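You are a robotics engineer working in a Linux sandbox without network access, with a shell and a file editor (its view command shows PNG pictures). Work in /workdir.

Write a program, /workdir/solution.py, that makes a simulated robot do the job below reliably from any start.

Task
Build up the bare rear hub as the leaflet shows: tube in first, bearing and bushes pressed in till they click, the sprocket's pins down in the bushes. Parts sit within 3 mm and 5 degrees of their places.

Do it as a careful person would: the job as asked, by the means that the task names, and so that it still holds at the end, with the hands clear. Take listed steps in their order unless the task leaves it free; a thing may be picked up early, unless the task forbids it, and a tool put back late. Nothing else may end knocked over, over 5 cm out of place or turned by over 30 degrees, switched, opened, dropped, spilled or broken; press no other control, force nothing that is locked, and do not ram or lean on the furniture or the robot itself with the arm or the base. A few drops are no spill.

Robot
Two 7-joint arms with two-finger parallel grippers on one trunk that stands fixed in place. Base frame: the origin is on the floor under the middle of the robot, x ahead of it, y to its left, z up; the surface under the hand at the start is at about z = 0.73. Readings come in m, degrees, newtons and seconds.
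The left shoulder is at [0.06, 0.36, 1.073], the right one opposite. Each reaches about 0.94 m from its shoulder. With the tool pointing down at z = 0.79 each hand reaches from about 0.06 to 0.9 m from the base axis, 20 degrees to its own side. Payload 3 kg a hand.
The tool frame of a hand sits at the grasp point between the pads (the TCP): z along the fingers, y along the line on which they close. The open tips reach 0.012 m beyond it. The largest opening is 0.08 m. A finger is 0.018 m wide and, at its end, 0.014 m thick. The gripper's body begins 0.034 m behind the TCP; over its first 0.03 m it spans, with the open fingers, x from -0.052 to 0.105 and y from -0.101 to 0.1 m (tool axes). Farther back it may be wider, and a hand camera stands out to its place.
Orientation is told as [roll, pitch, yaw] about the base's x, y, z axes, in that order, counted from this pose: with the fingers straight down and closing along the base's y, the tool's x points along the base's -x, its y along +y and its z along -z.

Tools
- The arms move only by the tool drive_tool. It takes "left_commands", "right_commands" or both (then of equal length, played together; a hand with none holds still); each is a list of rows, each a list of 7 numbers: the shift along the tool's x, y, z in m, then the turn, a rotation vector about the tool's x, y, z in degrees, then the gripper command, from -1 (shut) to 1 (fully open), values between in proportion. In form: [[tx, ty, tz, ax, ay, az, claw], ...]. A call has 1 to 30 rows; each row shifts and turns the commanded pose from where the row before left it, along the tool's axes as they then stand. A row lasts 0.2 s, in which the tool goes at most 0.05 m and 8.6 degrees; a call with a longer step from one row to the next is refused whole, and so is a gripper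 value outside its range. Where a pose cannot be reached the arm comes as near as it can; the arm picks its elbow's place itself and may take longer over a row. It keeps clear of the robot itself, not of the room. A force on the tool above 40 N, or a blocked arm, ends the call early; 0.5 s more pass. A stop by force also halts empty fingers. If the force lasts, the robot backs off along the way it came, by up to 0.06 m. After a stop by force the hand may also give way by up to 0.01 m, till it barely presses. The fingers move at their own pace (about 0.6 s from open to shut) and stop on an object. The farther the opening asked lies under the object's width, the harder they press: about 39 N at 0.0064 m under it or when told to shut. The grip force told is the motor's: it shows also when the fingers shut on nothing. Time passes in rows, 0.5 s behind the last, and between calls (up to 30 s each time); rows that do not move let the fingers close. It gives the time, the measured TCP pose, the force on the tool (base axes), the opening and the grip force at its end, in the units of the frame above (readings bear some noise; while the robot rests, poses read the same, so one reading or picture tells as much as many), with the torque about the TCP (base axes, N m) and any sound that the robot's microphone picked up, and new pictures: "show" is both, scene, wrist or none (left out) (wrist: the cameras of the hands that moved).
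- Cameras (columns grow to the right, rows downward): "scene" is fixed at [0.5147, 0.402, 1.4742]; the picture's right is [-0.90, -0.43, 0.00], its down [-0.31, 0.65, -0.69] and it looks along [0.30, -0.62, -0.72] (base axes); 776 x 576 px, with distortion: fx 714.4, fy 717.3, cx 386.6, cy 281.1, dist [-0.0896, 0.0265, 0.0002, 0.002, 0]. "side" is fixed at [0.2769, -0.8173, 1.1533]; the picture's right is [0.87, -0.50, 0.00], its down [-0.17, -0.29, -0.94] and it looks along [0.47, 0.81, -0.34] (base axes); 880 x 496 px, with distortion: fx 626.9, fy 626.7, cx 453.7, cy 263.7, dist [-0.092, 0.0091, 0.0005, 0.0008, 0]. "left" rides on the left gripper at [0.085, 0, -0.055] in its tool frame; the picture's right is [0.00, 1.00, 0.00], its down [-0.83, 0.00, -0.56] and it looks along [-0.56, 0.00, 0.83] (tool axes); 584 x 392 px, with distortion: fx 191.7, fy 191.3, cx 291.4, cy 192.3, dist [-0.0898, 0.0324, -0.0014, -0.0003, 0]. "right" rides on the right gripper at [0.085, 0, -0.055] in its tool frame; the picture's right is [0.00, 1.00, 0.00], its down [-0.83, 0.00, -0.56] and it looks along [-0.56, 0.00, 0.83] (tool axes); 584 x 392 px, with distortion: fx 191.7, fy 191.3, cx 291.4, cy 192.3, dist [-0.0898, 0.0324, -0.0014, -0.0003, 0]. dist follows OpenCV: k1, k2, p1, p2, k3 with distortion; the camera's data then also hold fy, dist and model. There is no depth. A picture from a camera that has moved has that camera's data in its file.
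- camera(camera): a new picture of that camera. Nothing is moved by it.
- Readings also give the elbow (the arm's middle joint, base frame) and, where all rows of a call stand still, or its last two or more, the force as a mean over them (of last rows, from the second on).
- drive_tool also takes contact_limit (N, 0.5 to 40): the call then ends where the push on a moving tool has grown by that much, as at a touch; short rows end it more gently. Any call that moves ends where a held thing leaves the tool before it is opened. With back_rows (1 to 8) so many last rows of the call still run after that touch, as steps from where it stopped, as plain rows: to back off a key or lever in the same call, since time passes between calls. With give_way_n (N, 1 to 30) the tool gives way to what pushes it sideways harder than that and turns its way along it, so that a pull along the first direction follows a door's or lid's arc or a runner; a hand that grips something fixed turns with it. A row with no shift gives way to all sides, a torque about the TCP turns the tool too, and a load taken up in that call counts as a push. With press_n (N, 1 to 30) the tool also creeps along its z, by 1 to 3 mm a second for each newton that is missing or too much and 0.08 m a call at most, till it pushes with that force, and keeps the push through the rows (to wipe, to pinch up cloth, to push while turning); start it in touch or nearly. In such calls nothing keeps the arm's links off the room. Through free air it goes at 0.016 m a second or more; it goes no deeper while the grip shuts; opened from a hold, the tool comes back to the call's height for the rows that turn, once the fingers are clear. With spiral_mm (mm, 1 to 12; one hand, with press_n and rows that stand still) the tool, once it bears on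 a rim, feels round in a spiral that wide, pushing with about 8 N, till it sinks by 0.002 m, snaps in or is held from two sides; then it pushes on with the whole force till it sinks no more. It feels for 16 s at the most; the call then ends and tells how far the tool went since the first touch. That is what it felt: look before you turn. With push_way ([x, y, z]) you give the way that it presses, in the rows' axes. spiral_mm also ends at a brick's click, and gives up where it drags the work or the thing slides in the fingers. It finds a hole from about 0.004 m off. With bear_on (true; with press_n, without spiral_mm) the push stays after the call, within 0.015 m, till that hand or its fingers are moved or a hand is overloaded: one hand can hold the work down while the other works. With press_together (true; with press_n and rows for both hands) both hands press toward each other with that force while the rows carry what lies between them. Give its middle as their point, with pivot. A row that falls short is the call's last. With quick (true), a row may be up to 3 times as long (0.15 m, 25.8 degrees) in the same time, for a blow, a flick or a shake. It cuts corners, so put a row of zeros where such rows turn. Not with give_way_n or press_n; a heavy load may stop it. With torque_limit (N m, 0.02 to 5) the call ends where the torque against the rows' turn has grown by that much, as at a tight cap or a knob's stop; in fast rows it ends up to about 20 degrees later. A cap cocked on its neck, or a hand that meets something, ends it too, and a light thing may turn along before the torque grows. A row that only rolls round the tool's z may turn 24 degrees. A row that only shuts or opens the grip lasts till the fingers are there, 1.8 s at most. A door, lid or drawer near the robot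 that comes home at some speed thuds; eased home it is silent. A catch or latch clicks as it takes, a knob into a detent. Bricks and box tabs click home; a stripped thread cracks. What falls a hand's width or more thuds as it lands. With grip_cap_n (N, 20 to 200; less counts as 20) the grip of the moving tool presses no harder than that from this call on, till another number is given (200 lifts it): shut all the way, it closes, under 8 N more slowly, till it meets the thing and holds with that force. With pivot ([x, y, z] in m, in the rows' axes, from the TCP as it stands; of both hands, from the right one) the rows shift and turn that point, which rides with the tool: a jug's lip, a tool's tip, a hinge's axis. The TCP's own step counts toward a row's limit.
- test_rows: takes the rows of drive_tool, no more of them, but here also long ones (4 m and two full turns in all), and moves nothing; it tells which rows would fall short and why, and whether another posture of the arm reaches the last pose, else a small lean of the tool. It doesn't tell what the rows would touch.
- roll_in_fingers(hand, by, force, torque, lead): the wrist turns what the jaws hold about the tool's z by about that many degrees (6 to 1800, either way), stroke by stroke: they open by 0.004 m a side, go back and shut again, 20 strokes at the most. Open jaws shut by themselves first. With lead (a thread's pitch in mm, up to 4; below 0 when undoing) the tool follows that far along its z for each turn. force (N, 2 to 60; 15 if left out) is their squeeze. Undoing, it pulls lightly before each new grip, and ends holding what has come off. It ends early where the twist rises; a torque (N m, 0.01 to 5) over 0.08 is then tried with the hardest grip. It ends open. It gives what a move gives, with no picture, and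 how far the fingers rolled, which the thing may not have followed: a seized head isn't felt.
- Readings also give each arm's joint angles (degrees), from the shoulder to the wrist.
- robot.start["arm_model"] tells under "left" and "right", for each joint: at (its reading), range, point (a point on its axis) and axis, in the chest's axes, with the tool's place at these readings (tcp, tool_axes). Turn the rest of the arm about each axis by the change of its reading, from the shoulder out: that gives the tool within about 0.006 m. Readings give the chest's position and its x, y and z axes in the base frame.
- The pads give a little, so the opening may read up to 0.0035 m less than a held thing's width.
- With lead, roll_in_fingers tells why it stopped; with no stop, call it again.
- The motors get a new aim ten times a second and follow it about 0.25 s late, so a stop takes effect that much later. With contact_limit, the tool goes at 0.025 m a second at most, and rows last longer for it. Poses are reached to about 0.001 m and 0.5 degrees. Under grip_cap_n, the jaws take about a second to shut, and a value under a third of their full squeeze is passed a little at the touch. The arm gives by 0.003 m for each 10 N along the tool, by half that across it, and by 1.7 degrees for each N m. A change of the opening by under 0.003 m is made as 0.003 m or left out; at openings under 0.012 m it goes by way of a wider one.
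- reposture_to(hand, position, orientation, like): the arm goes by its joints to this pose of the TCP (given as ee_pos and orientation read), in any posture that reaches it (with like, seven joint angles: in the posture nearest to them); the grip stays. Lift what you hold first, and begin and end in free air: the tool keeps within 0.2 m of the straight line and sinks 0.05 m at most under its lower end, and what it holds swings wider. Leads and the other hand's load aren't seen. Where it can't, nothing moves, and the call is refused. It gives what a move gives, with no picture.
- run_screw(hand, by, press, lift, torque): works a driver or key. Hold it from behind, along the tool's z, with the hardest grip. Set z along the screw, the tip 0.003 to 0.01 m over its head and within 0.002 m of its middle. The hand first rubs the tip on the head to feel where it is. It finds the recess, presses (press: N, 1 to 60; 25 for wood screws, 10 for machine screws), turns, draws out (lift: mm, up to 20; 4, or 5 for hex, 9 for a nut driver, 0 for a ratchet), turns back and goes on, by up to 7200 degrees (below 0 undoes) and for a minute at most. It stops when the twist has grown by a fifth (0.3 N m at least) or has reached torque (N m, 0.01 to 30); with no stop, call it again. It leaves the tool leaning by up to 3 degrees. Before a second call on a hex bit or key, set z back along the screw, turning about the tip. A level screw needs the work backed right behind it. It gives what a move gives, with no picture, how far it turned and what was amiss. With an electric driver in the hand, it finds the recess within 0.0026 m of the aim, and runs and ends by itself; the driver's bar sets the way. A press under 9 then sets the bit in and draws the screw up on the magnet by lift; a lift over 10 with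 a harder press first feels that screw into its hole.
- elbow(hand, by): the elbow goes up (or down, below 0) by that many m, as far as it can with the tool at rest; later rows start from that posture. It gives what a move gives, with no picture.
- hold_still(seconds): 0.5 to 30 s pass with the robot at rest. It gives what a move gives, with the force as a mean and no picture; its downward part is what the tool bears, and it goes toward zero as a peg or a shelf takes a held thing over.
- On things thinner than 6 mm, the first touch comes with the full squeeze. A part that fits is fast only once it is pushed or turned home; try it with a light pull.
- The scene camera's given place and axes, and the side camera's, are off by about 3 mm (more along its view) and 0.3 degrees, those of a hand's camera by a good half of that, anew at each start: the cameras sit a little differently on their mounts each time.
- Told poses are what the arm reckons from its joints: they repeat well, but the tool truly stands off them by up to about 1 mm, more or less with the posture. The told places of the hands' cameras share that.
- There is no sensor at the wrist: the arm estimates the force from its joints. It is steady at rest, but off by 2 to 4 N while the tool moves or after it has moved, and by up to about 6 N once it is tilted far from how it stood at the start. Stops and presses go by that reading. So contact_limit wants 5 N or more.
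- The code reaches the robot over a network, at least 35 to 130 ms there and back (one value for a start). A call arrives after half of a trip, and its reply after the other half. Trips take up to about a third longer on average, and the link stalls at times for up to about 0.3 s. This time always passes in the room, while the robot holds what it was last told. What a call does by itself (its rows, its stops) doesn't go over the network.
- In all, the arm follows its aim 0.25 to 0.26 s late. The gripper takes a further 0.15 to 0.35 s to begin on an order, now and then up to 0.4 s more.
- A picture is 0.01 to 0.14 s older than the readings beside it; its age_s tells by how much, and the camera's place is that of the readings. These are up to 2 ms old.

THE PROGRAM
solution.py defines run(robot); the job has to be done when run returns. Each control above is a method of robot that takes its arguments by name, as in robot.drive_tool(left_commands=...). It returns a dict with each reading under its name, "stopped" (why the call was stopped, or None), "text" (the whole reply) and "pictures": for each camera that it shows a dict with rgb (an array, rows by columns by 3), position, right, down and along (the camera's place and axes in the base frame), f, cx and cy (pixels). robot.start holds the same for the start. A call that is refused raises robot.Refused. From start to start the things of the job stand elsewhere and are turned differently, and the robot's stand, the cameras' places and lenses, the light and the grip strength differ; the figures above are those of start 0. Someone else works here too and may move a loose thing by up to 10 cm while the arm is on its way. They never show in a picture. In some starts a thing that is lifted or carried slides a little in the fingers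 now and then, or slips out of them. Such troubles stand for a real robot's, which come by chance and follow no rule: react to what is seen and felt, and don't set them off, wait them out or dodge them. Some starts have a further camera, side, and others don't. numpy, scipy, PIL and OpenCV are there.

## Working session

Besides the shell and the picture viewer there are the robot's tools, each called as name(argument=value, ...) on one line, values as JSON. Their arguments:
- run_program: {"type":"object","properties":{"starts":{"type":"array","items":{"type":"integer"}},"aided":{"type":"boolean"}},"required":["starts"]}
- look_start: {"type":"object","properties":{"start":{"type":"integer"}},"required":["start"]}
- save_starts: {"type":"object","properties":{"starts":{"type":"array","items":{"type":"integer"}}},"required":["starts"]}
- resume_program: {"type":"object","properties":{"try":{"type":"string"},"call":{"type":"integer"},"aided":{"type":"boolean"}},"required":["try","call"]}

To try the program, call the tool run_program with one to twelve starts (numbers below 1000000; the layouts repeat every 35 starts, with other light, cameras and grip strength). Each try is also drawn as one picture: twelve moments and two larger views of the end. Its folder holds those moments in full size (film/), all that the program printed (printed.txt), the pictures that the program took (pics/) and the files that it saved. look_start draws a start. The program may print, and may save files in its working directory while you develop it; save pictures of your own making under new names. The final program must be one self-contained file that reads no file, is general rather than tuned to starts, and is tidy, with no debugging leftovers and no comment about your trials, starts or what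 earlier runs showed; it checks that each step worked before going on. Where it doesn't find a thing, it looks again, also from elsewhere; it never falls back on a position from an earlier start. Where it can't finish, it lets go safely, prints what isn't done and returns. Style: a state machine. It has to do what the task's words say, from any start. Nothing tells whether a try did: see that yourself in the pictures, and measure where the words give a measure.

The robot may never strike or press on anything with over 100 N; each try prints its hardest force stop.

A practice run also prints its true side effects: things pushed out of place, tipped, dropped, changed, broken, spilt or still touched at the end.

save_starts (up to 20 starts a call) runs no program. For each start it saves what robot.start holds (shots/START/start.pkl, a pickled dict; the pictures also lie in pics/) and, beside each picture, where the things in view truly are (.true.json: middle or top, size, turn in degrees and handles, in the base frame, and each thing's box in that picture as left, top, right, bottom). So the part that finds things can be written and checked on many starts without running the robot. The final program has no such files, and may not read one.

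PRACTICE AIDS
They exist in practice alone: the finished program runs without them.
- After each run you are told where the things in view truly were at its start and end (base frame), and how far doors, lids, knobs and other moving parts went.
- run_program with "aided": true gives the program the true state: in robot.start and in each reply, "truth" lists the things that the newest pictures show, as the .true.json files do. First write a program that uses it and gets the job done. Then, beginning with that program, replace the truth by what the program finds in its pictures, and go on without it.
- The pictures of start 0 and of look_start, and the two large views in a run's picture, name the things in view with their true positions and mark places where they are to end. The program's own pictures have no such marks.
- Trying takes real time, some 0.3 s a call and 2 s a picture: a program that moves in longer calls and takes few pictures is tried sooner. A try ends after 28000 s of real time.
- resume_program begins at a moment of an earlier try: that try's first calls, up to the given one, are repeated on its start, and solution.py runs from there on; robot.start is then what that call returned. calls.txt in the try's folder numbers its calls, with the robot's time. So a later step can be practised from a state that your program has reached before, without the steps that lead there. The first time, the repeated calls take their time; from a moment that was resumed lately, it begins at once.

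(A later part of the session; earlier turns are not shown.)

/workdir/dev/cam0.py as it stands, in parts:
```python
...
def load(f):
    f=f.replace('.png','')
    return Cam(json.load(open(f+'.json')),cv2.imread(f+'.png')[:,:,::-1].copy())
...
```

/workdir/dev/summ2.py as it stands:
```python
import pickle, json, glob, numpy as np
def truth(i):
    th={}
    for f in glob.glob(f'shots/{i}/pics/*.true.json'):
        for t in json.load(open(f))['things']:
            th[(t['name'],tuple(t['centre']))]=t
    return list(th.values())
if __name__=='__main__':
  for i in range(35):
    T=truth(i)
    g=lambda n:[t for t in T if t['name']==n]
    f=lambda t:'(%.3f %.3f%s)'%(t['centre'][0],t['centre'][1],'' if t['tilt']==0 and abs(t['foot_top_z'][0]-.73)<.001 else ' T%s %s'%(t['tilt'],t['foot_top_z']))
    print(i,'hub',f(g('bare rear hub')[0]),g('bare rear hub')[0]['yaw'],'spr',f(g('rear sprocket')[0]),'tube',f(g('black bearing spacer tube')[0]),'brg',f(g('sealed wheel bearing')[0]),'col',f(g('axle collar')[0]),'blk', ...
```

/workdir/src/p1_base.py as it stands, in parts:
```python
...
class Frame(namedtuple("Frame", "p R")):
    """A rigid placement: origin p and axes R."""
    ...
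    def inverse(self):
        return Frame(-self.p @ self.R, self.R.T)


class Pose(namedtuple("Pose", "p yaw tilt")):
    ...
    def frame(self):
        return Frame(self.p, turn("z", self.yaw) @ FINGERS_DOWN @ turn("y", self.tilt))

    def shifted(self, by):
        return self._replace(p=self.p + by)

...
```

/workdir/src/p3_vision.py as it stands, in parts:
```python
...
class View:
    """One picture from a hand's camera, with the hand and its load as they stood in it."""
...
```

```bash
cd /workdir && cat src/p4_arm.py src/p5_plan.py
```

```text
class Setback(Exception):
    """A step did not work out; the job takes a fresh look and goes on from there."""


class Arm:
    """Moves one arm along poses and keeps track of where it is and what it holds."""

    def __init__(self, robot, name):
        self.robot, self.name = robot, name
        self.kinematics = Kinematics(robot.start, name)
        self.mount_error, self.calibrated = shifted(), False
        self.offset = np.zeros(3)
        self.load, self.clicks = None, 0
        self.read(robot.start)
        self.opening, self.command = self.gap, self.tool
        self.pose = Pose(self.tool.p, azimuth(-self.tool.R[:, 0]), 0.0)

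    def read(self, reply):
        angles = reply[self.name + "_orientation"]
        self.measured = Frame(np.array(reply[self.name + "_ee_pos"]),
                              Rotation.from_euler("xyz", angles, degrees=True).as_matrix() @ FINGERS_DOWN)
        self.gap = reply[self.name + "_finger_gap"]
        self.force = np.array(reply[self.name + "_ft_force"])
        self.clicks += any("heard" in line and ("snap" in line or "click" in line) for line in reply["text"].splitlines())

    @property
    def tool(self):
        """The tool's frame, reckoned like the places that its camera gives."""
        return Frame(self.measured.p + self.offset, self.measured.R)

    @property
    def held(self):
        return self.load.at(self.tool @ self.load.frame)

    def drive(self, poses, **options):
        """Plays one row for each pose. Tells whether the rows ran to their end."""
        claw = float(np.clip(self.opening / 0.04 - 1, -1, 1))
        for first in range(0, len(poses), 30):
            rows = []
            for self.pose in poses[first:first + 30]:
                step, self.command = self.command.inverse() @ self.pose.frame, self.pose.frame
                rows.append([*step.p.tolist(), *Rotation.from_matrix(step.R).as_rotvec(degrees=True).tolist(), claw])
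            reply = self.robot.drive_tool(**{self.name + "_commands": rows}, **options)
            self.read(reply)
            if reply["stopped"] or norm(self.tool.p - self.command.p) > 4 * MM:
                self.adopt_reading()
            if self.load and self.gap < GRIPS[self.load.kind].width - 5 * MM:
                kind, self.load = self.load.kind, None
                raise Setback(f"the {kind.name} slipped out of the fingers")
            if reply["stopped"]:
                return False
        return True

    def adopt_reading(self):
        tool, yaw = self.tool, self.pose.yaw
        yaw += wrapped(azimuth(tool.R[:, 1]) - 90 - yaw)
        self.pose = Pose(tool.p, yaw, math.degrees(math.atan2(tool.R[2, 0], -tool.R[2, 2])))
        self.command = tool

    def follow(self, *goals, step=35 * MM):
        """Goes through free air from goal to goal and comes to rest at the last."""
        for remaining in (goals, goals[-1:], goals[-1:]):
            poses = [self.pose]
            for goal in remaining:
                poses += poses[-1].towards(goal, step, 7.5)
            if not self.drive(poses[1:] + poses[-1:]):
                raise Setback(f"the {self.name} arm was stopped on its way")
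            if norm(self.tool.p - goals[-1].p) < 4 * MM:
                return
        raise Setback(f"the {self.name} arm fell short of its goal")

    def feel(self, goal, step=1 * MM, limit=8):
        """Moves gently to the goal. Tells whether it got there without a touch."""
        return self.drive(self.pose.towards(goal, step, 2), contact_limit=limit)

    def push(self, force, **options):
        """Presses straight down. Gives the lowest tool frame, then lifts clear."""
        self.drive([self.pose] * 8, press_n=force, push_way=(-UP @ self.command.R).tolist(), **options)
        lowest = self.tool
        self.follow(self.pose.shifted(40 * MM * UP), step=10 * MM)
        return lowest

    def set_fingers(self, opening):
        self.opening = opening
        self.drive([self.pose])

    def look(self):
        view = View(self.robot.camera(camera=self.name)["pictures"][self.name], self.mount_error, self.gap)
        self.offset = view.tool.p - self.measured.p
        return view


TRAVEL = TABLE + 0.15
CLEARANCE = 1.5 * MM
FINGER_ROOM = 12 * MM
RELEASE_ROOM = 4 * MM
TILTS = range(-50, 71, 5)

Choice = namedtuple("Choice", "cost pose")


def hand_points(*gaps):
    shape = HAND_BACK + [prism for gap in gaps for prism in hand_shape(gap)]
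    points = np.concatenate([np.r_[prism.corners, prism.points] for prism in shape])
    coarseness = np.where(points[:, 2:] > -35 * MM, 2 * MM, 10 * MM)
    return points[np.unique(np.c_[np.floor(points / coarseness), coarseness], axis=0, return_index=True)[1]]


def fingertip(tilt):
    """The lowest edge of the fingers in the tool frame."""
    return np.array([-9 * np.clip(tilt / 5, -1, 1), 0, 12]) * MM


def lowest(thing):
    return min(thing.frame.to_world(prism.corners)[:, 2].min() for prism in thing.shape)


class Terrain:
    """The height of the table and the things on it, widened by a narrow and by a wide safety margin."""

    def __init__(self, things):
        self.grid = Grid(1.5 * MM)
        height = np.full(self.grid.cells.shape[:2], TABLE)
        for thing in things:
            for prism in (prism for prism in thing.shape if prism.solid):
                corners = thing.frame.to_world(prism.corners)
                ends = self.grid.index(np.array([corners.min(0), corners.max(0)]))
                window = tuple(slice(first, last + 1) for first, last in ends)
                floor = np.dstack([self.grid.cells[window], np.zeros_like(height[window])])
                enter, leave = prism.span(thing.frame.to_local(floor), UP @ thing.frame.R)
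                height[window] = np.maximum(height[window], np.where(enter < leave, leave, 0))
        self.narrow, self.wide = (
            cv2.dilate(height, cv2.getStructuringElement(cv2.MORPH_ELLIPSE, (size, size))) for size in (3, 13))

    def overlap(self, poses, points):
        """How far each pose has to rise for the points to clear the narrow and the wide terrain."""
        result = []
        for pose in poses:
            world = pose.frame.to_world(points)
            cells = self.grid.index(world)
            result.append([(layer[cells] - world[:, 2]).max() + CLEARANCE for layer in (self.narrow, self.wide)])
        return np.array(result).reshape(-1, 2).T

    def strain(self, arm, poses):
        """How awkward the poses are for the arm; infinite where it cannot take them."""
        q, joints, miss = arm.kinematics.solve(poses)
        low, high = np.degrees(arm.kinematics.limits.T)
        to_limit = np.minimum(q - low, high - q).min(1)
        stretch = np.linalg.norm(joints[:, 4] - joints[:, 0], axis=1)
        wrist = joints[:, 4, None] + 0.08 * np.r_[np.eye(3), -np.eye(3)]
        wrist_clear = (wrist[..., 2] > self.wide[self.grid.index(wrist)]).all(1)
        strain = (np.clip(stretch - 0.68, 0, None) / 0.008 + np.clip(20 - to_limit, 0, None) / 4
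                  + np.clip(20 - abs(q[:, 5]), 0, None) / 4 + (q[:, 4] / 60) ** 2 + abs(q[:, 6] + 160) / 200)
        return np.where((miss < 0.5 * MM) & (to_limit > 5) & (stretch < 0.715) & wrist_clear, strain, np.inf)

    def rate(self, arm, poses, points, most_rise, rise_cost=0.0):
        """Raises poses clear of the terrain, at most by a given height, and prices them."""
        narrow, wide = self.overlap(poses, points)
        rise = np.clip(narrow, 0, None)
        poses = [pose.shifted(up * UP) for pose, up in zip(poses, rise)]
        cost = (rise * rise_cost + np.clip((wide - rise) / (2 * MM), 0, 4)
                + [((pose.tilt - 15) / 12) ** 2 for pose in poses])
        usable = np.flatnonzero(rise <= most_rise)
        if not len(usable):
            return []
        strain = self.strain(arm, [poses[k] for k in usable] + [poses[k].at_height(TRAVEL) for k in usable])
        cost = cost[usable] + strain.reshape(2, -1).max(0)
        return sorted((Choice(c, poses[k]) for c, k in zip(cost, usable) if c < np.inf), key=lambda c: c.cost)

    def passable(self, arm, poses):
        points = hand_points(arm.opening if arm.load is None else arm.gap)
        if arm.load:
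            points = np.concatenate([points, *(arm.load.frame.to_world(prism.corners) for prism in arm.load.shape)])
        return (self.overlap(poses, points)[1] < -4 * MM).all() and np.isfinite(self.strain(arm, poses)).all()


def yaws(arm, point, base=0.0, period=15.0):
    """The yaws base + k * period that lie within the wrist's range at a point."""
    radial, sense = arm.kinematics.radial(point), arm.kinematics.sense
    options = base % period + period * np.arange(-360 // period, 360 // period + 1)
    return [float(yaw) for yaw in options if -110 < sense * (yaw - radial) < 215]


def upright_tilt(load):
    """The tilt at which a load, given in the tool frame, stands upright."""
    return math.degrees(math.atan2(load.axis[0], -load.axis[2]))


def in_hand(thing, pose):
    """A thing in the tool frame; if its ends are alike, with the end nearer to the palm as its top."""
    load = thing.at(pose.inverse() @ thing.frame)
    if GRIPS[thing.kind].reversible and load.axis[2] > 0:
        load = load.at(load.frame @ Frame(thing.kind.height * UP, turn("x", 180)))
    return load


def grasp_pose(thing, yaw, tilt):
    """Where the tool takes a thing at a given yaw and tilt."""
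    pose = Pose(np.zeros(3), yaw, tilt)
    if abs(thing.axis[2]) > 0.5:
        level = GRIPS[thing.kind].level - thing.kind.height / 2 if thing.axis[2] > 0 else -4 * MM
        return pose._replace(p=thing.middle + (level - pose.frame.to_world(fingertip(tilt))[2]) * UP)
    along = pose.frame.R @ in_hand(thing, pose.frame).axis
    return pose._replace(p=thing.middle + along * 0.3 * thing.kind.height)


def grasp_yaws(arm, thing):
    """The jaws close between the sprocket's bolts, and across the axis of a part that lies on its side."""
    if thing.kind.turned:
        return yaws(arm, thing.middle, azimuth(thing.frame.R[:, 0]) + 45, 90)
    if abs(thing.axis[2]) < 0.5:
        return yaws(arm, thing.middle, azimuth(thing.axis), 180)
    return yaws(arm, thing.middle)


def plan_picks(arm, thing, terrain):
    """The best pick for each way of holding a thing."""
    standing, width = abs(thing.axis[2]) > 0.5, GRIPS[thing.kind].width
    poses = [grasp_pose(thing, yaw, tilt) for yaw in grasp_yaws(arm, thing) for tilt in TILTS if -30 <= tilt <= 45]
    most_rise = 3.5 * MM if standing else 19 * MM - thing.kind.radius
    best = {}
    for choice in terrain.rate(arm, poses, hand_points(width + 2 * FINGER_ROOM, width + FINGER_ROOM), most_rise):
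        best.setdefault(round(upright_tilt(in_hand(thing, choice.pose.frame)) / 5), choice)
    return list(best.values())


def placing_pose(load, point, yaw, tilt):
    """The pose that brings the middle of the load's underside to a point."""
    pose = Pose(np.zeros(3), yaw, tilt)
    return pose._replace(p=point - pose.frame.to_world(load.frame.p))


def plan_insertion(arm, load, hub, seat, terrain):
    """The best pose for letting go of a load in its seat, if there is one."""
    goal, tilt, width = hub.frame @ seat.place, upright_tilt(load), GRIPS[load.kind].width
    if not TILTS[0] <= tilt <= TILTS[-1]:
        return None
    if load.kind.turned:
        spin = azimuth(Pose(goal.p, 0, tilt).frame.R @ load.frame.R[:, 0])
        options = yaws(arm, goal.p, azimuth(goal.R[:, 0]) - spin, 90)
    else:
        options = yaws(arm, goal.p)
    poses = [placing_pose(load, goal.p, yaw, tilt) for yaw in options]
    least_depth = max(2 * MM, seat.depth / 4)
    choices = terrain.rate(arm, poses, hand_points(width, width + 2 * RELEASE_ROOM), seat.depth - least_depth, 400)
    return choices[0] if choices else None


def plan_press(arm, top, terrain):
    """The best pose for pressing on a point with the tips of the shut fingers."""
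    poses = [Pose(top - Pose(top * 0, yaw, tilt).frame.to_world(fingertip(tilt)), yaw, tilt)
             for yaw in yaws(arm, top, arm.pose.yaw) for tilt in range(0, 41, 5)]
    choices = terrain.rate(arm, poses, hand_points(0.0), 0.0)
    return min(choices, key=lambda choice: choice.cost + abs(choice.pose.yaw - arm.pose.yaw) / 60, default=None)


def plan_setting_down(arm, load, spot, terrain):
    """The best pose for leaving a load on the table: upright if it can be, else on its side."""
    width, choices = GRIPS[load.kind].width, []
    points = hand_points(width, width + 2 * FINGER_ROOM)
    upright = upright_tilt(load)
    for tilt in [upright, *TILTS]:
        lean = abs(wrapped(tilt - upright))
        lies = 60 < lean < 105 and len(load.kind.rests) > 1 and not load.kind.turned
        if -45 < tilt < 66 and (lean < 12 * (not load.kind.turned) + 0.1 or lies):
            poses = [placing_pose(load, spot, yaw, tilt) for yaw in yaws(arm, spot, period=30)]
            sink = lowest(load.at(poses[0].frame @ load.frame)) - spot[2]
            extra = 40 + abs(lean - 90) if lies else lean
            choices += [Choice(cost + extra, pose) for cost, pose in
                        terrain.rate(arm, [pose.shifted(-sink * UP) for pose in poses], points, 3 * MM, 2000)[:1]]
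    return min(choices, key=lambda choice: choice.cost, default=None)


def viewpoint(target, yaw, tilt, angle, z=TRAVEL):
    """The pose at height z from which the camera sees the target at an angle inward from the fingers' direction."""
    tool = Pose(np.array([0, 0, z]), yaw, tilt).frame
    eye, ray = tool.to_world(CAMERA_MOUNT.p), tool.R @ turn("y", -angle) @ UP
    return Pose(target - eye - ray * (target[2] - eye[2]) / ray[2] + tool.p, yaw, tilt)
```

```bash
cd /workdir && cat dev/vis.py dev/t_survey.py dev/lib0.py solution.py dev/t_plan2.py dev/tile.py
```

```text
import sys,glob,pickle,time,types,os; sys.path.insert(0,'/workdir/dev')
os.environ['OMP_NUM_THREADS']='1'
exec(''.join(open(f).read() for f in sorted(glob.glob('/workdir/src/p[1-3]*.py'))))
np.set_printoptions(precision=1,suppress=True,linewidth=200)
def views_of(run,sel=None,mounts=None):
    L=pickle.load(open(run+'/log.pkl','rb')); V=[]; hands={h:types.SimpleNamespace(gap=.08,mount_error=shifted(),name=h) for h in HANDS}
    for k,(n,kw,r) in enumerate(L):
        if not isinstance(r,dict): continue
        for h in HANDS:
            if h+'_finger_gap' in r: hands[h].gap=r[h+'_finger_gap']
            if k and h in r.get('pictures',{}) and (sel is None or k in sel):
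                v=View(r['pictures'][h],(mounts or {}).get(h,shifted()),hands[h].gap); v.rgb=r['pictures'][h]['rgb']; v.k=k; v.hand=h; v.truth=r.get('truth'); V.append(v)
    return V,L
def draw(v,things,sc=2,crop=None,others=()):
    im=cv2.resize(v.rgb[:,:,::-1],None,fx=sc,fy=sc,interpolation=cv2.INTER_CUBIC)
    for t in things:
        for p in v.contours(t,others)[1]: cv2.circle(im,tuple(((p+.5)*sc-.5).round().astype(int).tolist()),1 if sc>2 else 0,(0,0,255) if sc>2 else (0,255,255),-1)
    if crop is not None:
        c=np.clip((v.project(things[0].middle)).astype(int),crop,v.size-crop)*sc; im=im[c[1]-crop*sc:c[1]+crop*sc,c[0]-crop*sc:c[0]+crop*sc]
    cv2.putText(im,str(v.k),(3,14),0,.5,(0,255,0)); return im
def tile(ims,n,f='dev/t.png'):
    ims=list(ims)
    while len(ims)%n: ims.append(ims[0]*0)
    cv2.imwrite(f,np.vstack([np.hstack(ims[k:k+n]) for k in range(0,len(ims),n)]))
NAME={'hub':'hub','tube':'tube','sprocket':'sprocket','collar':'collar','bearing':'bearing','bush':'bush','block':'block','leaflet':'leaflet'}
def terr(t,tr):
    c=[np.array(x['centre']) for x in tr if x['name'].split()[-1]==t.kind.name]
    if not c: return None
    return min(((t.middle-x)*1000 for x in c),key=norm)
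import json
def pview(f,hand,gap=.08):
    d=json.load(open(f+'.json')); d['rgb']=cv2.imread(f+'.png')[:,:,::-1].copy(); v=View(d,hand.mount_error,gap); v.rgb=d['rgb']; v.k=os.path.basename(f)[:3]; return v
def radii(t,V,others=()):
    out=[]
    for i,p in enumerate(t.shape):
        if p.ink is None: continue
        sh=[p]+[Prism(*q.recipe[:3],None,*q.recipe[4:]) for q in t.shape if q is not p and q.solid]; tt=t._replace(shape=sh); d=[];n=0
        for v in V:
            pts,uv,nn,ok=v.edges(tt,2,others); n+=len(ok)
            if len(ok): w=tt.frame.to_world(pts); d+=list((((uv-v.project(w))*nn).sum(1)*v.frame.to_local(w)[:,2]/v.focal[0]*1000)[ok])
        if d: out.append('r%.1f/z%d:%+.2f~%.2f(%d%%)'%(np.linalg.norm((p.recipe[0][0]+p.recipe[0][1])/2),p.recipe[2],np.median(d),np.median(abs(d-np.median(d)))*1.5,100*len(d)/n))
    return ' '.join(out)
from vis import *
ims=[]
for s in sys.argv[1:]:
    V,L=views_of(f'runs/008_start{s}'); tr=L[0][2]['truth']+sum((v.truth for v in V),[]); t0=time.time(); out=[]
    lf=find_leaflet(V); t1=time.time(); hub=find_large(HUB,V,[lf.thing]); sp=find_large(SPROCKET,V,[lf.thing,hub.thing]); O=[lf.thing,hub.thing,sp.thing]
    bl=find_large(BLOCK,V,O); O.append(bl.thing); t2=time.time(); sm=find_small([TUBE,BEARING,BUSH,COLLAR],V,O); t3=time.time()
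    print(s,'t',np.array([t1-t0,t2-t1,t3-t2]),'leaf',(lf.thing.frame.p*1000).round(),round(azimuth(lf.thing.frame.R[:,0]),1),round(lf.quality,2))
    print('   ',*['%s%s %.2f %s'%(m.thing.kind.name[:3],'' if m.thing.axis[2]>.9 else '~',m.quality,terr(m.thing,tr) if terr(m.thing,tr) is not None and norm(terr(m.thing,tr))<10 else 'X') for m in [hub,sp,bl]+sm[:11]],len(sm))
    ims+=[draw(v,O+[m.thing for m in sm if m.quality>.3]) for v in (V[1],V[2])]
tile(ims[:4],2)
import numpy as np, math
from scipy.spatial.transform import Rotation as Rot
R0=np.diag([-1.,1.,-1.])
def rpy(o): return Rot.from_euler('xyz',o,degrees=True).as_matrix()@R0
def Rz(a): return Rot.from_euler('z',a,degrees=True).as_matrix()
def Ry(a): return Rot.from_euler('y',a,degrees=True).as_matrix()
def toolR(yaw,tilt=0):
    # tilt>0 : fingers point toward the camera side (camera raised)
    return Rz(yaw)@R0@Ry(tilt)
class Bot:
    def __init__(s,robot):
        s.r=robot; s.last=robot.start; s.grip={'left':1.,'right':1.}
    def pose(s,h):
        return np.array(s.last[h+'_ee_pos']),rpy(s.last[h+'_orientation'])
    def rows(s,h,p,R,step=0.04,ang=8.0,start=None,grip=None):
        p0,Ra=start or s.pose(h)
        rv=Rot.from_matrix(Ra.T@R).as_rotvec()
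        n=max(1,math.ceil(np.linalg.norm(p-p0)/step),math.ceil(np.degrees(np.linalg.norm(rv))/ang))
        out=[]
        g=s.grip[h] if grip is None else grip
        for k in range(n):
            Rk=Ra@Rot.from_rotvec(rv*k/n).as_matrix()
            out.append([*(Rk.T@(p-p0)/n),*np.degrees(rv/n),g])
        return [[float(x) for x in r] for r in out]
    def drive(s,h,rows,**kw):
        s.grip[h]=rows[-1][6]
        for k in range(0,len(rows),30):
            s.last=s.r.drive_tool(**{h+'_commands':rows[k:k+30]},**kw)
            if s.last['stopped']: break
        return s.last
    def move(s,h,p,R,step=0.04,ang=8.0,grip=None,**kw):
        p=np.array(p,float)
        r=s.drive(h,s.rows(h,p,R,step,ang,grip=grip),**kw)
        q,Q=s.pose(h)
        print('move',h,p.round(4),'err mm',((q-p)*1000).round(1),'deg',np.degrees(Rot.from_matrix(Q@R.T).as_rotvec()).round(2),'F',r[h+'_ft_force'],'gap',r[h+'_finger_gap'],r[h+'_joint angles'],'t',r['time_s'],r['stopped'] or '',r.get('sound',''))
        return r
    def look(s,c):
        r=s.r.camera(camera=c); return r
def things(r):
    T={}
    tr=r['truth']
    for t in tr['things'] if isinstance(tr,dict) else tr: T.setdefault(t['name'].split()[-1],[]).append(t)
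    return T
def brief(r,h):
    skip=('chest','left_' if h=='right' else 'right_','elbow','allow a turn')
    print('   |'+' | '.join(l for l in r['text'].split('\n') if not any(k in l for k in skip)))
def extra(s,h,g,n=1,**kw):
    r=s.drive(h,[[0,0,0,0,0,0,g]]*n,**kw); brief(r,h); return r
Bot.claw=extra
def gapcmd(w): return w/0.04-1
def tr(b,h,*names):
    r=b.look(h); T=things(r)
    for n in names: print('   truth',n,[(t['centre'],t['tilt'],t['foot_top_z'],t['yaw']) for t in T.get(n,[])])
    return T
class Bot2(Bot):
    def __init__(s,robot):
        super().__init__(robot); s.cmd={h:s.pose(h) for h in('left','right')}
        for h in s.grip: s.grip[h]=float(np.clip(s.last[h+'_finger_gap']/.04-1,-1,1))
    def sync(s,h): s.cmd[h]=s.pose(h)
    def move(s,h,p,R,step=0.04,ang=8.0,grip=None,quiet=False,**kw):
        p=np.array(p,float)
        r=s.drive(h,s.rows(h,p,R,step,ang,start=s.cmd[h],grip=grip),**kw)
        s.cmd[h]=(p,R)
        q,Q=s.pose(h)
        if r['stopped']: s.sync(h)
        if not quiet: print('move',h,p.round(4),'err mm',((q-p)*1000).round(1),'deg',np.degrees(Rot.from_matrix(Q@R.T).as_rotvec()).round(2),'F',r[h+'_ft_force'],'gap',r[h+'_finger_gap'],'t',r['time_s'],r['stopped'] or '',r.get('heard',''))
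        return r
    def fine(s,h,p,R,n=3,**kw):
        p=np.array(p,float); s.move(h,p,R,quiet=True,**kw); log=[]
        for k in range(n+1):
            q,Q=s.pose(h); log.append(((q-p)*1000).round(1).tolist())
            if k==n or np.linalg.norm(q-p)<.0003: break
            s.move(h,s.cmd[h][0]+p-q,R@Q.T@s.cmd[h][1],quiet=True)
        print('fine',log,np.degrees(Rot.from_matrix(Q@R.T).as_rotvec()).round(2))
    def rel(s,h,d,**kw): return s.move(h,s.cmd[h][0]+d,s.cmd[h][1],**kw)
import pickle
class Rec:
    def __init__(s,robot):
        s._r=robot; s.log=[]; s.start=robot.start; s.Refused=robot.Refused; s.log.append(('start',{},robot.start))
    def __getattr__(s,n):
        f=getattr(s._r,n)
        def g(**kw):
            r=f(**kw); s.log.append((n,kw,r)); return r
        return g
    def save(s,f='log.pkl'): pickle.dump(s.log,open(f,'wb'))
import sys; sys.path.insert(0,'/workdir/dev')
from lib0 import *
def run(robot):
    robot=Rec(robot)
    try: go(robot)
    finally: robot.save()
def path(b,h,p,y0,y1,t0,t1):
    p0=b.cmd[h][0]; n=max(1,math.ceil(abs(y1-y0)/8),math.ceil(np.linalg.norm(p-p0)/.04)); rows=[]
    for k in range(1,n+1):
        P=p0+(p-p0)*k/n; R=toolR(y0+(y1-y0)*k/n,t0+(t1-t0)*k/n)
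        rows+=b.rows(h,P,R,step=1,ang=90,start=b.cmd[h]); b.cmd[h]=(P,R)
    return rows+[[0,0,0,0,0,0,1]]
def go(robot):
    b=Bot2(robot)
    S={'left':1,'right':-1}
    R={h:path(b,h,np.array([.45,.4*s,1.04]),0,-180*s,0,0) for h,s in S.items()}
    print(robot.drive_tool(left_commands=R['left'],right_commands=R['right'])['text'])
    for h,s in S.items():
        for y in(.28,.09):
            r=b.drive(h,path(b,h,np.array([.66,y*s,1.02]),-180*s,-180*s,0 if y>.2 else 20,20)); print(r[h+'_ee_pos'],r[h+'_orientation'],r['stopped']); b.look(h)
        b.drive(h,path(b,h,np.array([.45,.4*s,1.04]),-180*s,-180*s,20,0))
    b.look('scene')
from t_plan import *
for i in map(int,sys.argv[1:]):
    W=world(i); hub=[t for t in W if t.kind is HUB][0]; blk=[t for t in W if t.kind is BLOCK]
    lf=LEAF.get(i) or ((blk[0].frame.p[0] if blk else .825)+.114,hub.frame.p[1],0); W.append(LEAFLET.at(Frame(np.array([lf[0],lf[1],.73]),turn('z',lf[2]))))
    rob=types.SimpleNamespace(start=pickle.load(open(f'shots/{i}/start.pkl','rb'))); arms=[Arm(rob,h) for h in HANDS]
    ter=Terrain(W+[s.kind.at(hub.frame@s.place) for s in SEATS[:2]])
    for seat in SEATS[2:6]:
        for a in arms:
            o=[]
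            for t in range(-30,46,5):
                b=BUSH.at(Frame(np.array([.6,0,.73]),np.eye(3))); ld=in_hand(b,grasp_pose(b,0,t).frame); p=plan_insertion(a,ld,hub,seat,ter)
                if p: o.append('%d:%.0f/%.0f'%(t,p.cost,1000*(.791-p.pose.frame.to_world(ld.frame.p)[2])))
            print(i,(hub.frame@seat.place).p[:2]*1000,a.name[0],*o)
    for th in W:
        if th.kind is BUSH:
            ter=Terrain([t for t in W if t is not th])
            print('  pick',th.frame.p[:2]*1000,[(a.name[0],sorted(c.pose.tilt for c in plan_picks(a,th,ter))) for a in arms])
import sys, numpy as np, cv2, os
# tile.py out ncols scale files...
out=sys.argv[1]; n=int(sys.argv[2]); sc=float(sys.argv[3]); ims=[]
for f in sys.argv[4:]:
    crop=None
    if ':' in f: f,c=f.split(':'); crop=[int(x) for x in c.split(',')]
    im=cv2.imread(f)
    if crop: im=im[crop[1]:crop[3],crop[0]:crop[2]]
    im=cv2.resize(im,None,fx=sc,fy=sc,interpolation=cv2.INTER_CUBIC)
    cv2.putText(im,os.path.basename(f)[:-4],(5,18),0,0.6,(0,255,255),1)
    ims.append(im)
H=max(i.shape[0] for i in ims);W=max(i.shape[1] for i in ims)
ims=[cv2.copyMakeBorder(i,0,H-i.shape[0],0,W-i.shape[1],0) for i in ims]
while len(ims)%n: ims.append(ims[0]*0)
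cv2.imwrite(out,np.vstack([np.hstack(ims[k:k+n]) for k in range(0,len(ims),n)]))
```

```bash
cd /workdir && cat dev/t_plan.py dev/t_fine.py; cat shots/0/*.true.json 2>/dev/null | head -c 1500; ls shots/0 shots/0/pics; python dev/t_survey.py 0 1 2 3 9 20
```

```text
from vis import *
exec(''.join(open(f).read() for f in sorted(glob.glob('/workdir/src/p[45]*.py'))))
from summ2 import truth
def world(i):
    T=truth(i); out=[]; K={k.name:k for k in (HUB,SPROCKET,TUBE,BEARING,BUSH,COLLAR,BLOCK)}
    for t in T:
        k=K.get(t['name'].split()[-1])
        if k: out.append(k.at(Frame(np.array([*t['centre'][:2],.73]),turn('z',t['yaw']+(0 if k is BLOCK else 45)))))
    return out
LEAF={0:(.942,-.15,0),9:(.889,-.152,0),20:(.807,-.096,-45)}
if __name__=='__main__':
  print(len(hand_points(.04)),len(hand_points(.04,.03)))
  for i in map(int,sys.argv[1:]):
    W=world(i); hub=[t for t in W if t.kind is HUB][0]; blk=[t for t in W if t.kind is BLOCK]
    lf=LEAF.get(i) or ((blk[0].frame.p[0] if blk else .825)+.114,hub.frame.p[1],0); W.append(LEAFLET.at(Frame(np.array([lf[0],lf[1],.73]),turn('z',lf[2]))))
    rob=types.SimpleNamespace(start=pickle.load(open(f'shots/{i}/start.pkl','rb'))); arms=[Arm(rob,h) for h in HANDS]; t0=time.time(); line=[]
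    for kind in (TUBE,BEARING,BUSH,SPROCKET,COLLAR):
        for seat in [s for s in SEATS if s.kind is kind]:
            best=None
            for th in [t for t in W if t.kind is kind]:
                ter=Terrain([t for t in W if t is not th])
                for a in arms:
                    for c in plan_picks(a,th,ter):
                        if best and c.cost>best[0]: continue
                        p=plan_insertion(a,in_hand(th,c.pose.frame),hub,seat,ter)
                        if p and (best is None or c.cost+p.cost<best[0]): best=(c.cost+p.cost,a,th,c,p)
            if best is None: line.append(kind.name+' NONE'); continue
            _,a,th,c,p=best; W=[t for t in W if t is not th]; ld=in_hand(th,c.pose.frame)
            dep=(hub.frame@seat.place).p[2]+seat.depth-p.pose.frame.to_world(ld.frame.p)[2]
            line.append('%s %s t%d y%d/%d c%.0f+%.0f d%.0f'%(kind.name[:3],a.name[0],c.pose.tilt,c.pose.yaw,p.pose.yaw,c.cost,p.cost,dep*1000))
            W.append(Thing(HUB,hub.frame@seat.place,kind.shape))
    print(i,round(time.time()-t0),' | '.join(line))
from vis import *
np.set_printoptions(precision=2)
H=types.SimpleNamespace(gap=.08,mount_error=shifted())
P=lambda r,n,g=.08:pview(f'runs/00{r}_start22/pics/{n}_right',H,g)
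V=[P(4,n) for n in '003 005 008 012 014 018 020 024 026'.split()]
hub=recognise(guesses([HUB],np.array([.759,-.18,.73])),V[:3],.01).thing
for k in range(2):
    m=fit(hub,V,resting(hub,3),mount=slack(1.7,.4,.6)); hub=m.thing; H.mount_error=H.mount_error@m.mount
    print(hub.frame.p*1000,azimuth(hub.frame.R[:,0]),m.quality,H.mount_error.p*1000,Rotation.from_matrix(H.mount_error.R).as_rotvec(degrees=True))
print(radii(hub,V))
for v in V: m=fit(hub,[v],resting(hub,3)); print(v.k,(m.thing.frame.p-hub.frame.p)*1000,round(azimuth(m.thing.frame.R[:,0]),2),round(m.quality,2),end=' | ')
print()
ims=[]
def go(kind,xy,V):
    m=recognise(guesses([kind],np.array([*xy,.73])),V,.008); t=m.thing
    print(kind.name,t.frame.p*1000,round(azimuth(t.frame.R[:,0]),2),round(m.quality,2),radii(t,V))
    print('     ',*[(v.k,(fit(t,[v],resting(t,0)).thing.frame.p-t.frame.p)[:2]*1000) for v in V])
    ims.extend(draw(v,[t],3,60) for v in V[-2:])
go(SPROCKET,(.591,-.192),[P(4,n) for n in '031 033 036 038 040 042'.split()])
go(TUBE,(.751,-.05),[P(5,n) for n in '005 009 011'.split()])
go(BEARING,(.776,.012),[P(5,n) for n in '005 011 029 031'.split()])
go(BUSH,(.674,-.032),[P(5,n) for n in '005 058 060'.split()])
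go(COLLAR,(.667,-.396),[P(6,n) for n in '187 212 217'.split()])
tile(ims,5)
shots/0:
pics
start.pkl

shots/0/pics:
000_left.json
000_left.png
000_left.true.json
000_right.json
000_right.png
000_right.true.json
000_scene.json
000_scene.png
000_scene.true.json
000_side.json
000_side.png
000_side.true.json
0 t [0.6 4.2 8. ] leaf [ 942. -150.  730.] -0.2 0.81
    hub 0.73 [0.1 1.7 2.1] spr 0.73 [0.3 2.5 3.1] blo 0.65 [0.4 2.2 2.9] bea 0.87 [0.8 1.4 2.7] bus 0.81 [0.8 2.  2.3] bus 0.81 [1.2 2.1 2.2] bus 0.79 [1.3 1.4 1.7] bus 0.75 [1.3 2.2 1.8] col 0.74 [1.2 2.3 2.3] tub 0.66 [1.9 1.6 0.1] tub~ 0.38 X tub~ 0.34 X tub~ 0.33 X tub~ 0.33 X 21
1 t [0.7 4.6 6.7] leaf [882.  12. 732.] -0.3 0.73
    hub 0.75 [-0.2  1.7  1.2] spr 0.80 [0.2 1.7 1.1] blo 0.80 [0.2 1.5 1.1] bus 0.78 [1.1 1.4 0.8] bea 0.76 [0.3 0.6 2.2] bus 0.73 [1.4 1.5 0.8] bus 0.72 [0.7 0.3 1.5] col 0.68 [0.7 1.6 1.4] bus 0.66 [1.2 1.4 1.1] tub 0.55 [ 0.9  1.8 -0.1] tub~ 0.39 X tub~ 0.37 X tub~ 0.34 X tub~ 0.26 X 18
2 t [ 0.7  3.5 10.7] leaf [ 873. -129.  731.] -2.9 0.75
    hub 0.68 [1.3 0.7 2.5] spr 0.57 [2.7 3.  0. ] blo 0.68 [1.2 2.4 4.6] bea 0.70 [2.3 0.7 3. ] bus 0.69 [ 1.6 -1.1  3. ] bus 0.65 [2.7 2.5 2. ] bus 0.64 [3.3 2.3 2.2] bus 0.63 [2.8 2.  2.1] col 0.55 [ 2.3  2.5 -0.4] tub 0.51 [2.1 0.1 0.2] tub~ 0.36 X tub~ 0.32 X tub~ 0.32 X tub~ 0.32 X 27
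3 t [0.6 4.3 8.4] leaf [884. -72. 732.] -0.1 0.64
    hub 0.58 [ 3.2  0.4 -4.2] spr 0.78 [ 2.3 -1.1 -2.5] blo 0.71 [ 3.5 -1.9 -3.2] bus 0.73 [ 2.5 -0.7 -2.9] bus 0.66 [ 2.4  1.3 -2. ] col 0.66 [ 2.5 -2.9 -3.2] bus 0.62 [ 2.3  1.5 -2.3] bea 0.62 [ 2.2  2.9 -1. ] tub 0.57 [ 3.4  2.5 -2.3] bus 0.55 [ 2.2  2.1 -1.9] tub~ 0.39 X tub~ 0.38 X col~ 0.29 X tub~ 0.04 X 23
9 t [0.5 4.7 8.3] leaf [ 889. -152.  732.] 0.1 0.85
    hub 0.79 [ 0.5 -1.3 -1.5] spr 0.76 [ 0.7 -1.7 -0.6] blo 0.71 [ 0.6 -1.1 -0.4] bus 0.78 [ 0.9 -0.5 -3.4] bus 0.77 [ 0.8 -1.2 -2.4] bus 0.76 [ 0.4 -1.  -2.5] bus 0.74 [-0.1 -1.2 -1.4] bea 0.70 [ 0.1 -0.8 -1.6] tub 0.56 [ 0.2 -1.7 -0.6] col~ 0.46 [-1.7 -4.2  1. ] bus~ 0.44 X tub~ 0.39 X tub~ 0.35 X tub~ 0.34 X 17
20 t [0.8 4.4 8.9] leaf [807. -96. 733.] -45.0 0.8
    hub 0.86 [ 2.5  0.7 -2.4] spr 0.86 [ 2.1  0.4 -2.5] blo 0.76 [ 2.3  0.5 -2.1] bus 0.84 [ 2.2  0.4 -1.6] bus 0.84 [ 2.3  0.3 -1.4] bus 0.83 [ 2.1  0.7 -1.3] bea 0.82 [ 3.   1.1 -2.3] bus 0.76 [ 2.8  0.9 -1.2] col 0.76 [ 2.2  0.5 -2. ] tub 0.62 [2.8 0.7 0.2] tub~ 0.48 X tub~ 0.25 X tub~ 0.24 X tub~ 0.23 X 22
```

View /workdir/start0/pics/000_scene.png

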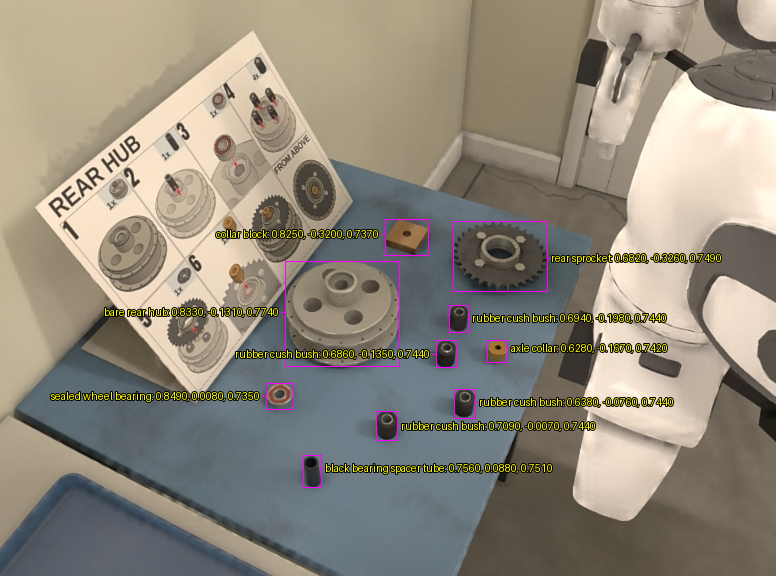

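```bash
cd /workdir && cat > dev/t_off.py <<'E'
from vis import *
np.set_printoptions(precision=2)
for s in (0,3,9):
    L=pickle.load(open(f'runs/008_start{s}/log.pkl','rb')); last=None
    for n,kw,r in L:
        if 'left_ee_pos' in r: last=r
        for h in HANDS:
            if h in r.get('pictures',{}):
                v=View(r['pictures'][h],shifted(),.08); M=Frame(np.array(last[h+'_ee_pos']),Rotation.from_euler('xyz',last[h+'_orientation'],degrees=True).as_matrix()@FINGERS_DOWN)
                C=M@CAMERA_MOUNT; d=C.inverse()@v.frame
                print(s,h,'base',(v.frame.p-C.p)*1000,Rotation.from_matrix(v.frame.R@C.R.T).as_rotvec(degrees=True),'cam',d.p*1000,Rotation.from_matrix(d.R).as_rotvec(degrees=True))
print({k:v for k,v in r['pictures']['scene'].items() if k!='rgb'}); print(last['text']); print([k for k in last])
print({k:v for k,v in L[0][2]['pictures']['left'].items() if k!='rgb'})
E
python dev/t_off.py
```

```text
0 left base [ 0.4 -0.1  0. ] [-0.   -0.06 -0.04] cam [-0.1   0.33  0.22] [-0.06 -0.03  0.03]
0 right base [-0.5 -0.7  0.2] [ 0.04 -0.07 -0.03] cam [-0.7  -0.3  -0.45] [-0.07  0.01  0.04]
0 left base [ 0.28  0.01 -0.06] [-0.   -0.07  0.  ] cam [-0.01 -0.28 -0.01] [ 0.07  0.   -0.  ]
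0 left base [0.68 0.21 0.44] [ 0.02 -0.07 -0.02] cam [-0.21 -0.55 -0.59] [ 0.07 -0.02  0.01]
0 right base [-0.4  -0.5   0.25] [ 0.04 -0.05 -0.02] cam [ 0.5   0.45 -0.15] [ 0.05 -0.05  0.01]
0 right base [-0.3  -0.8   0.25] [ 0.04 -0.05 -0.06] cam [ 0.8   0.36 -0.17] [ 0.05 -0.06  0.05]
3 left base [ 0.2 -0.4  0.2] [-0.06  0.03  0.02] cam [-0.4   0.28 -0.05] [ 0.03 -0.04 -0.05]
3 right base [-0.69 -0.95  0.1 ] [-0.04 -0.    0.07] cam [-0.95 -0.51 -0.47] [-0.    0.   -0.08]
3 left base [ 0.7  -0.09  0.15] [-0.01  0.07  0.03] cam [ 0.09 -0.64 -0.32] [-0.07  0.02 -0.02]
3 left base [ 0.9  -0.19  0.35] [-0.11  0.05  0.  ] cam [ 0.19 -0.78 -0.56] [-0.05  0.1   0.02]
3 right base [-0.52 -0.91  0.34] [-0.08  0.03 -0.01] cam [ 0.91  0.59 -0.2 ] [-0.03  0.08  0.03]
3 right base [-0.62 -0.9   0.44] [-0.01  0.02  0.06] cam [ 0.9   0.71 -0.27] [-0.02  0.02 -0.05]
9 left base [0.6 0.1 0. ] [-0.06 -0.09 -0.04] cam [0.1  0.5  0.34] [-0.09 -0.07 -0.  ]
9 right base [ 0.1  -0.5   0.35] [-0.03 -0.06 -0.02] cam [-0.5   0.28 -0.23] [-0.06 -0.04 -0.  ]
9 left base [0.7  0.62 0.25] [-0.06 -0.08 -0.03] cam [-0.63 -0.61 -0.42] [0.08 0.05 0.04]
9 left base [ 0.6   0.51 -0.05] [-0.08 -0.06 -0.06] cam [-0.51 -0.59 -0.1 ] [0.07 0.06 0.08]
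9 right base [-0.1  -0.93  0.35] [-0.05 -0.04 -0.07] cam [ 0.93  0.19 -0.32] [0.04 0.03 0.08]
9 right base [ 0.2  -1.21  0.25] [-0.01 -0.01 -0.05] cam [ 1.21 -0.12 -0.29] [0.01 0.   0.06]
{'position': array([-0.07, -0.88,  1.56]), 'right': array([ 0.74, -0.67,  0.  ]), 'down': array([-0.36, -0.4 , -0.85]), 'along': array([ 0.57,  0.63, -0.53]), 'f': 714.4, 'cx': 386.6, 'cy': 281.1, 'fy': 717.3, 'dist': array([-0.09,  0.03,  0.  ,  0.  ,  0.  ]), 'model': 'radial', 'age_s': 0.015}
time_s: 19.6
left_ee_pos: [0.4503, 0.4, 1.039]
left_orientation: [-0.1, 0.2, -179.9]
left_ft_force: [-1.9, 0.6, -1.1]
left_moment: [0.04, -0.22, -0.09]
left_finger_gap: 0.0799
left_finger_force: 0.1
left_joint angles: [12.5, -26.5, -17.9, 149.4, -9.6, 56.2, -178.1]
left_elbow: [-0.003, 0.4, 1.3911]
right_ee_pos: [0.4494, -0.3996, 1.0392]
right_orientation: [-0.1, 0.2, 179.9]
right_ft_force: [1.4, -0.1, 0.2]
right_moment: [-0.02, 0.23, 0.01]
right_finger_gap: 0.0799
right_finger_force: 0.2
right_joint angles: [23.4, -28.7, -28.2, 149.2, -15.5, 57.4, -173.2]
right_elbow: [-0.005, -0.4312, 1.3849]
right joints allow a turn about the tool's z of: [350.0, -70.0]
chest position: [-0.0001, -0.0001, 1.0731]
chest axes: [[1.0, -0.0002, 0.0001], [0.0002, 1.0, 0.0001], [-0.0001, -0.0001, 1.0]]
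['stopped', 'text', 'time_s', 'left_ee_pos', 'left_orientation', 'left_ft_force', 'left_moment', 'left_finger_gap', 'left_finger_force', 'left_joint angles', 'left_elbow', 'right_ee_pos', 'right_orientation', 'right_ft_force', 'right_moment', 'right_finger_gap', 'right_finger_force', 'right_joint angles', 'right_elbow', "right joints allow a turn about the tool's z of", 'chest position', 'chest axes', 'truth', 'pictures']
{'position': array([0.57, 0.17, 1.11]), 'right': array([ 0.,  1., -0.]), 'down': array([0.83, 0.  , 0.56]), 'along': array([ 0.56, -0.  , -0.83]), 'f': 191.7, 'cx': 291.4, 'cy': 192.3, 'fy': 191.3, 'dist': array([-0.09,  0.03, -0.  , -0.  ,  0.  ]), 'model': 'radial', 'age_s': 0.018}
```

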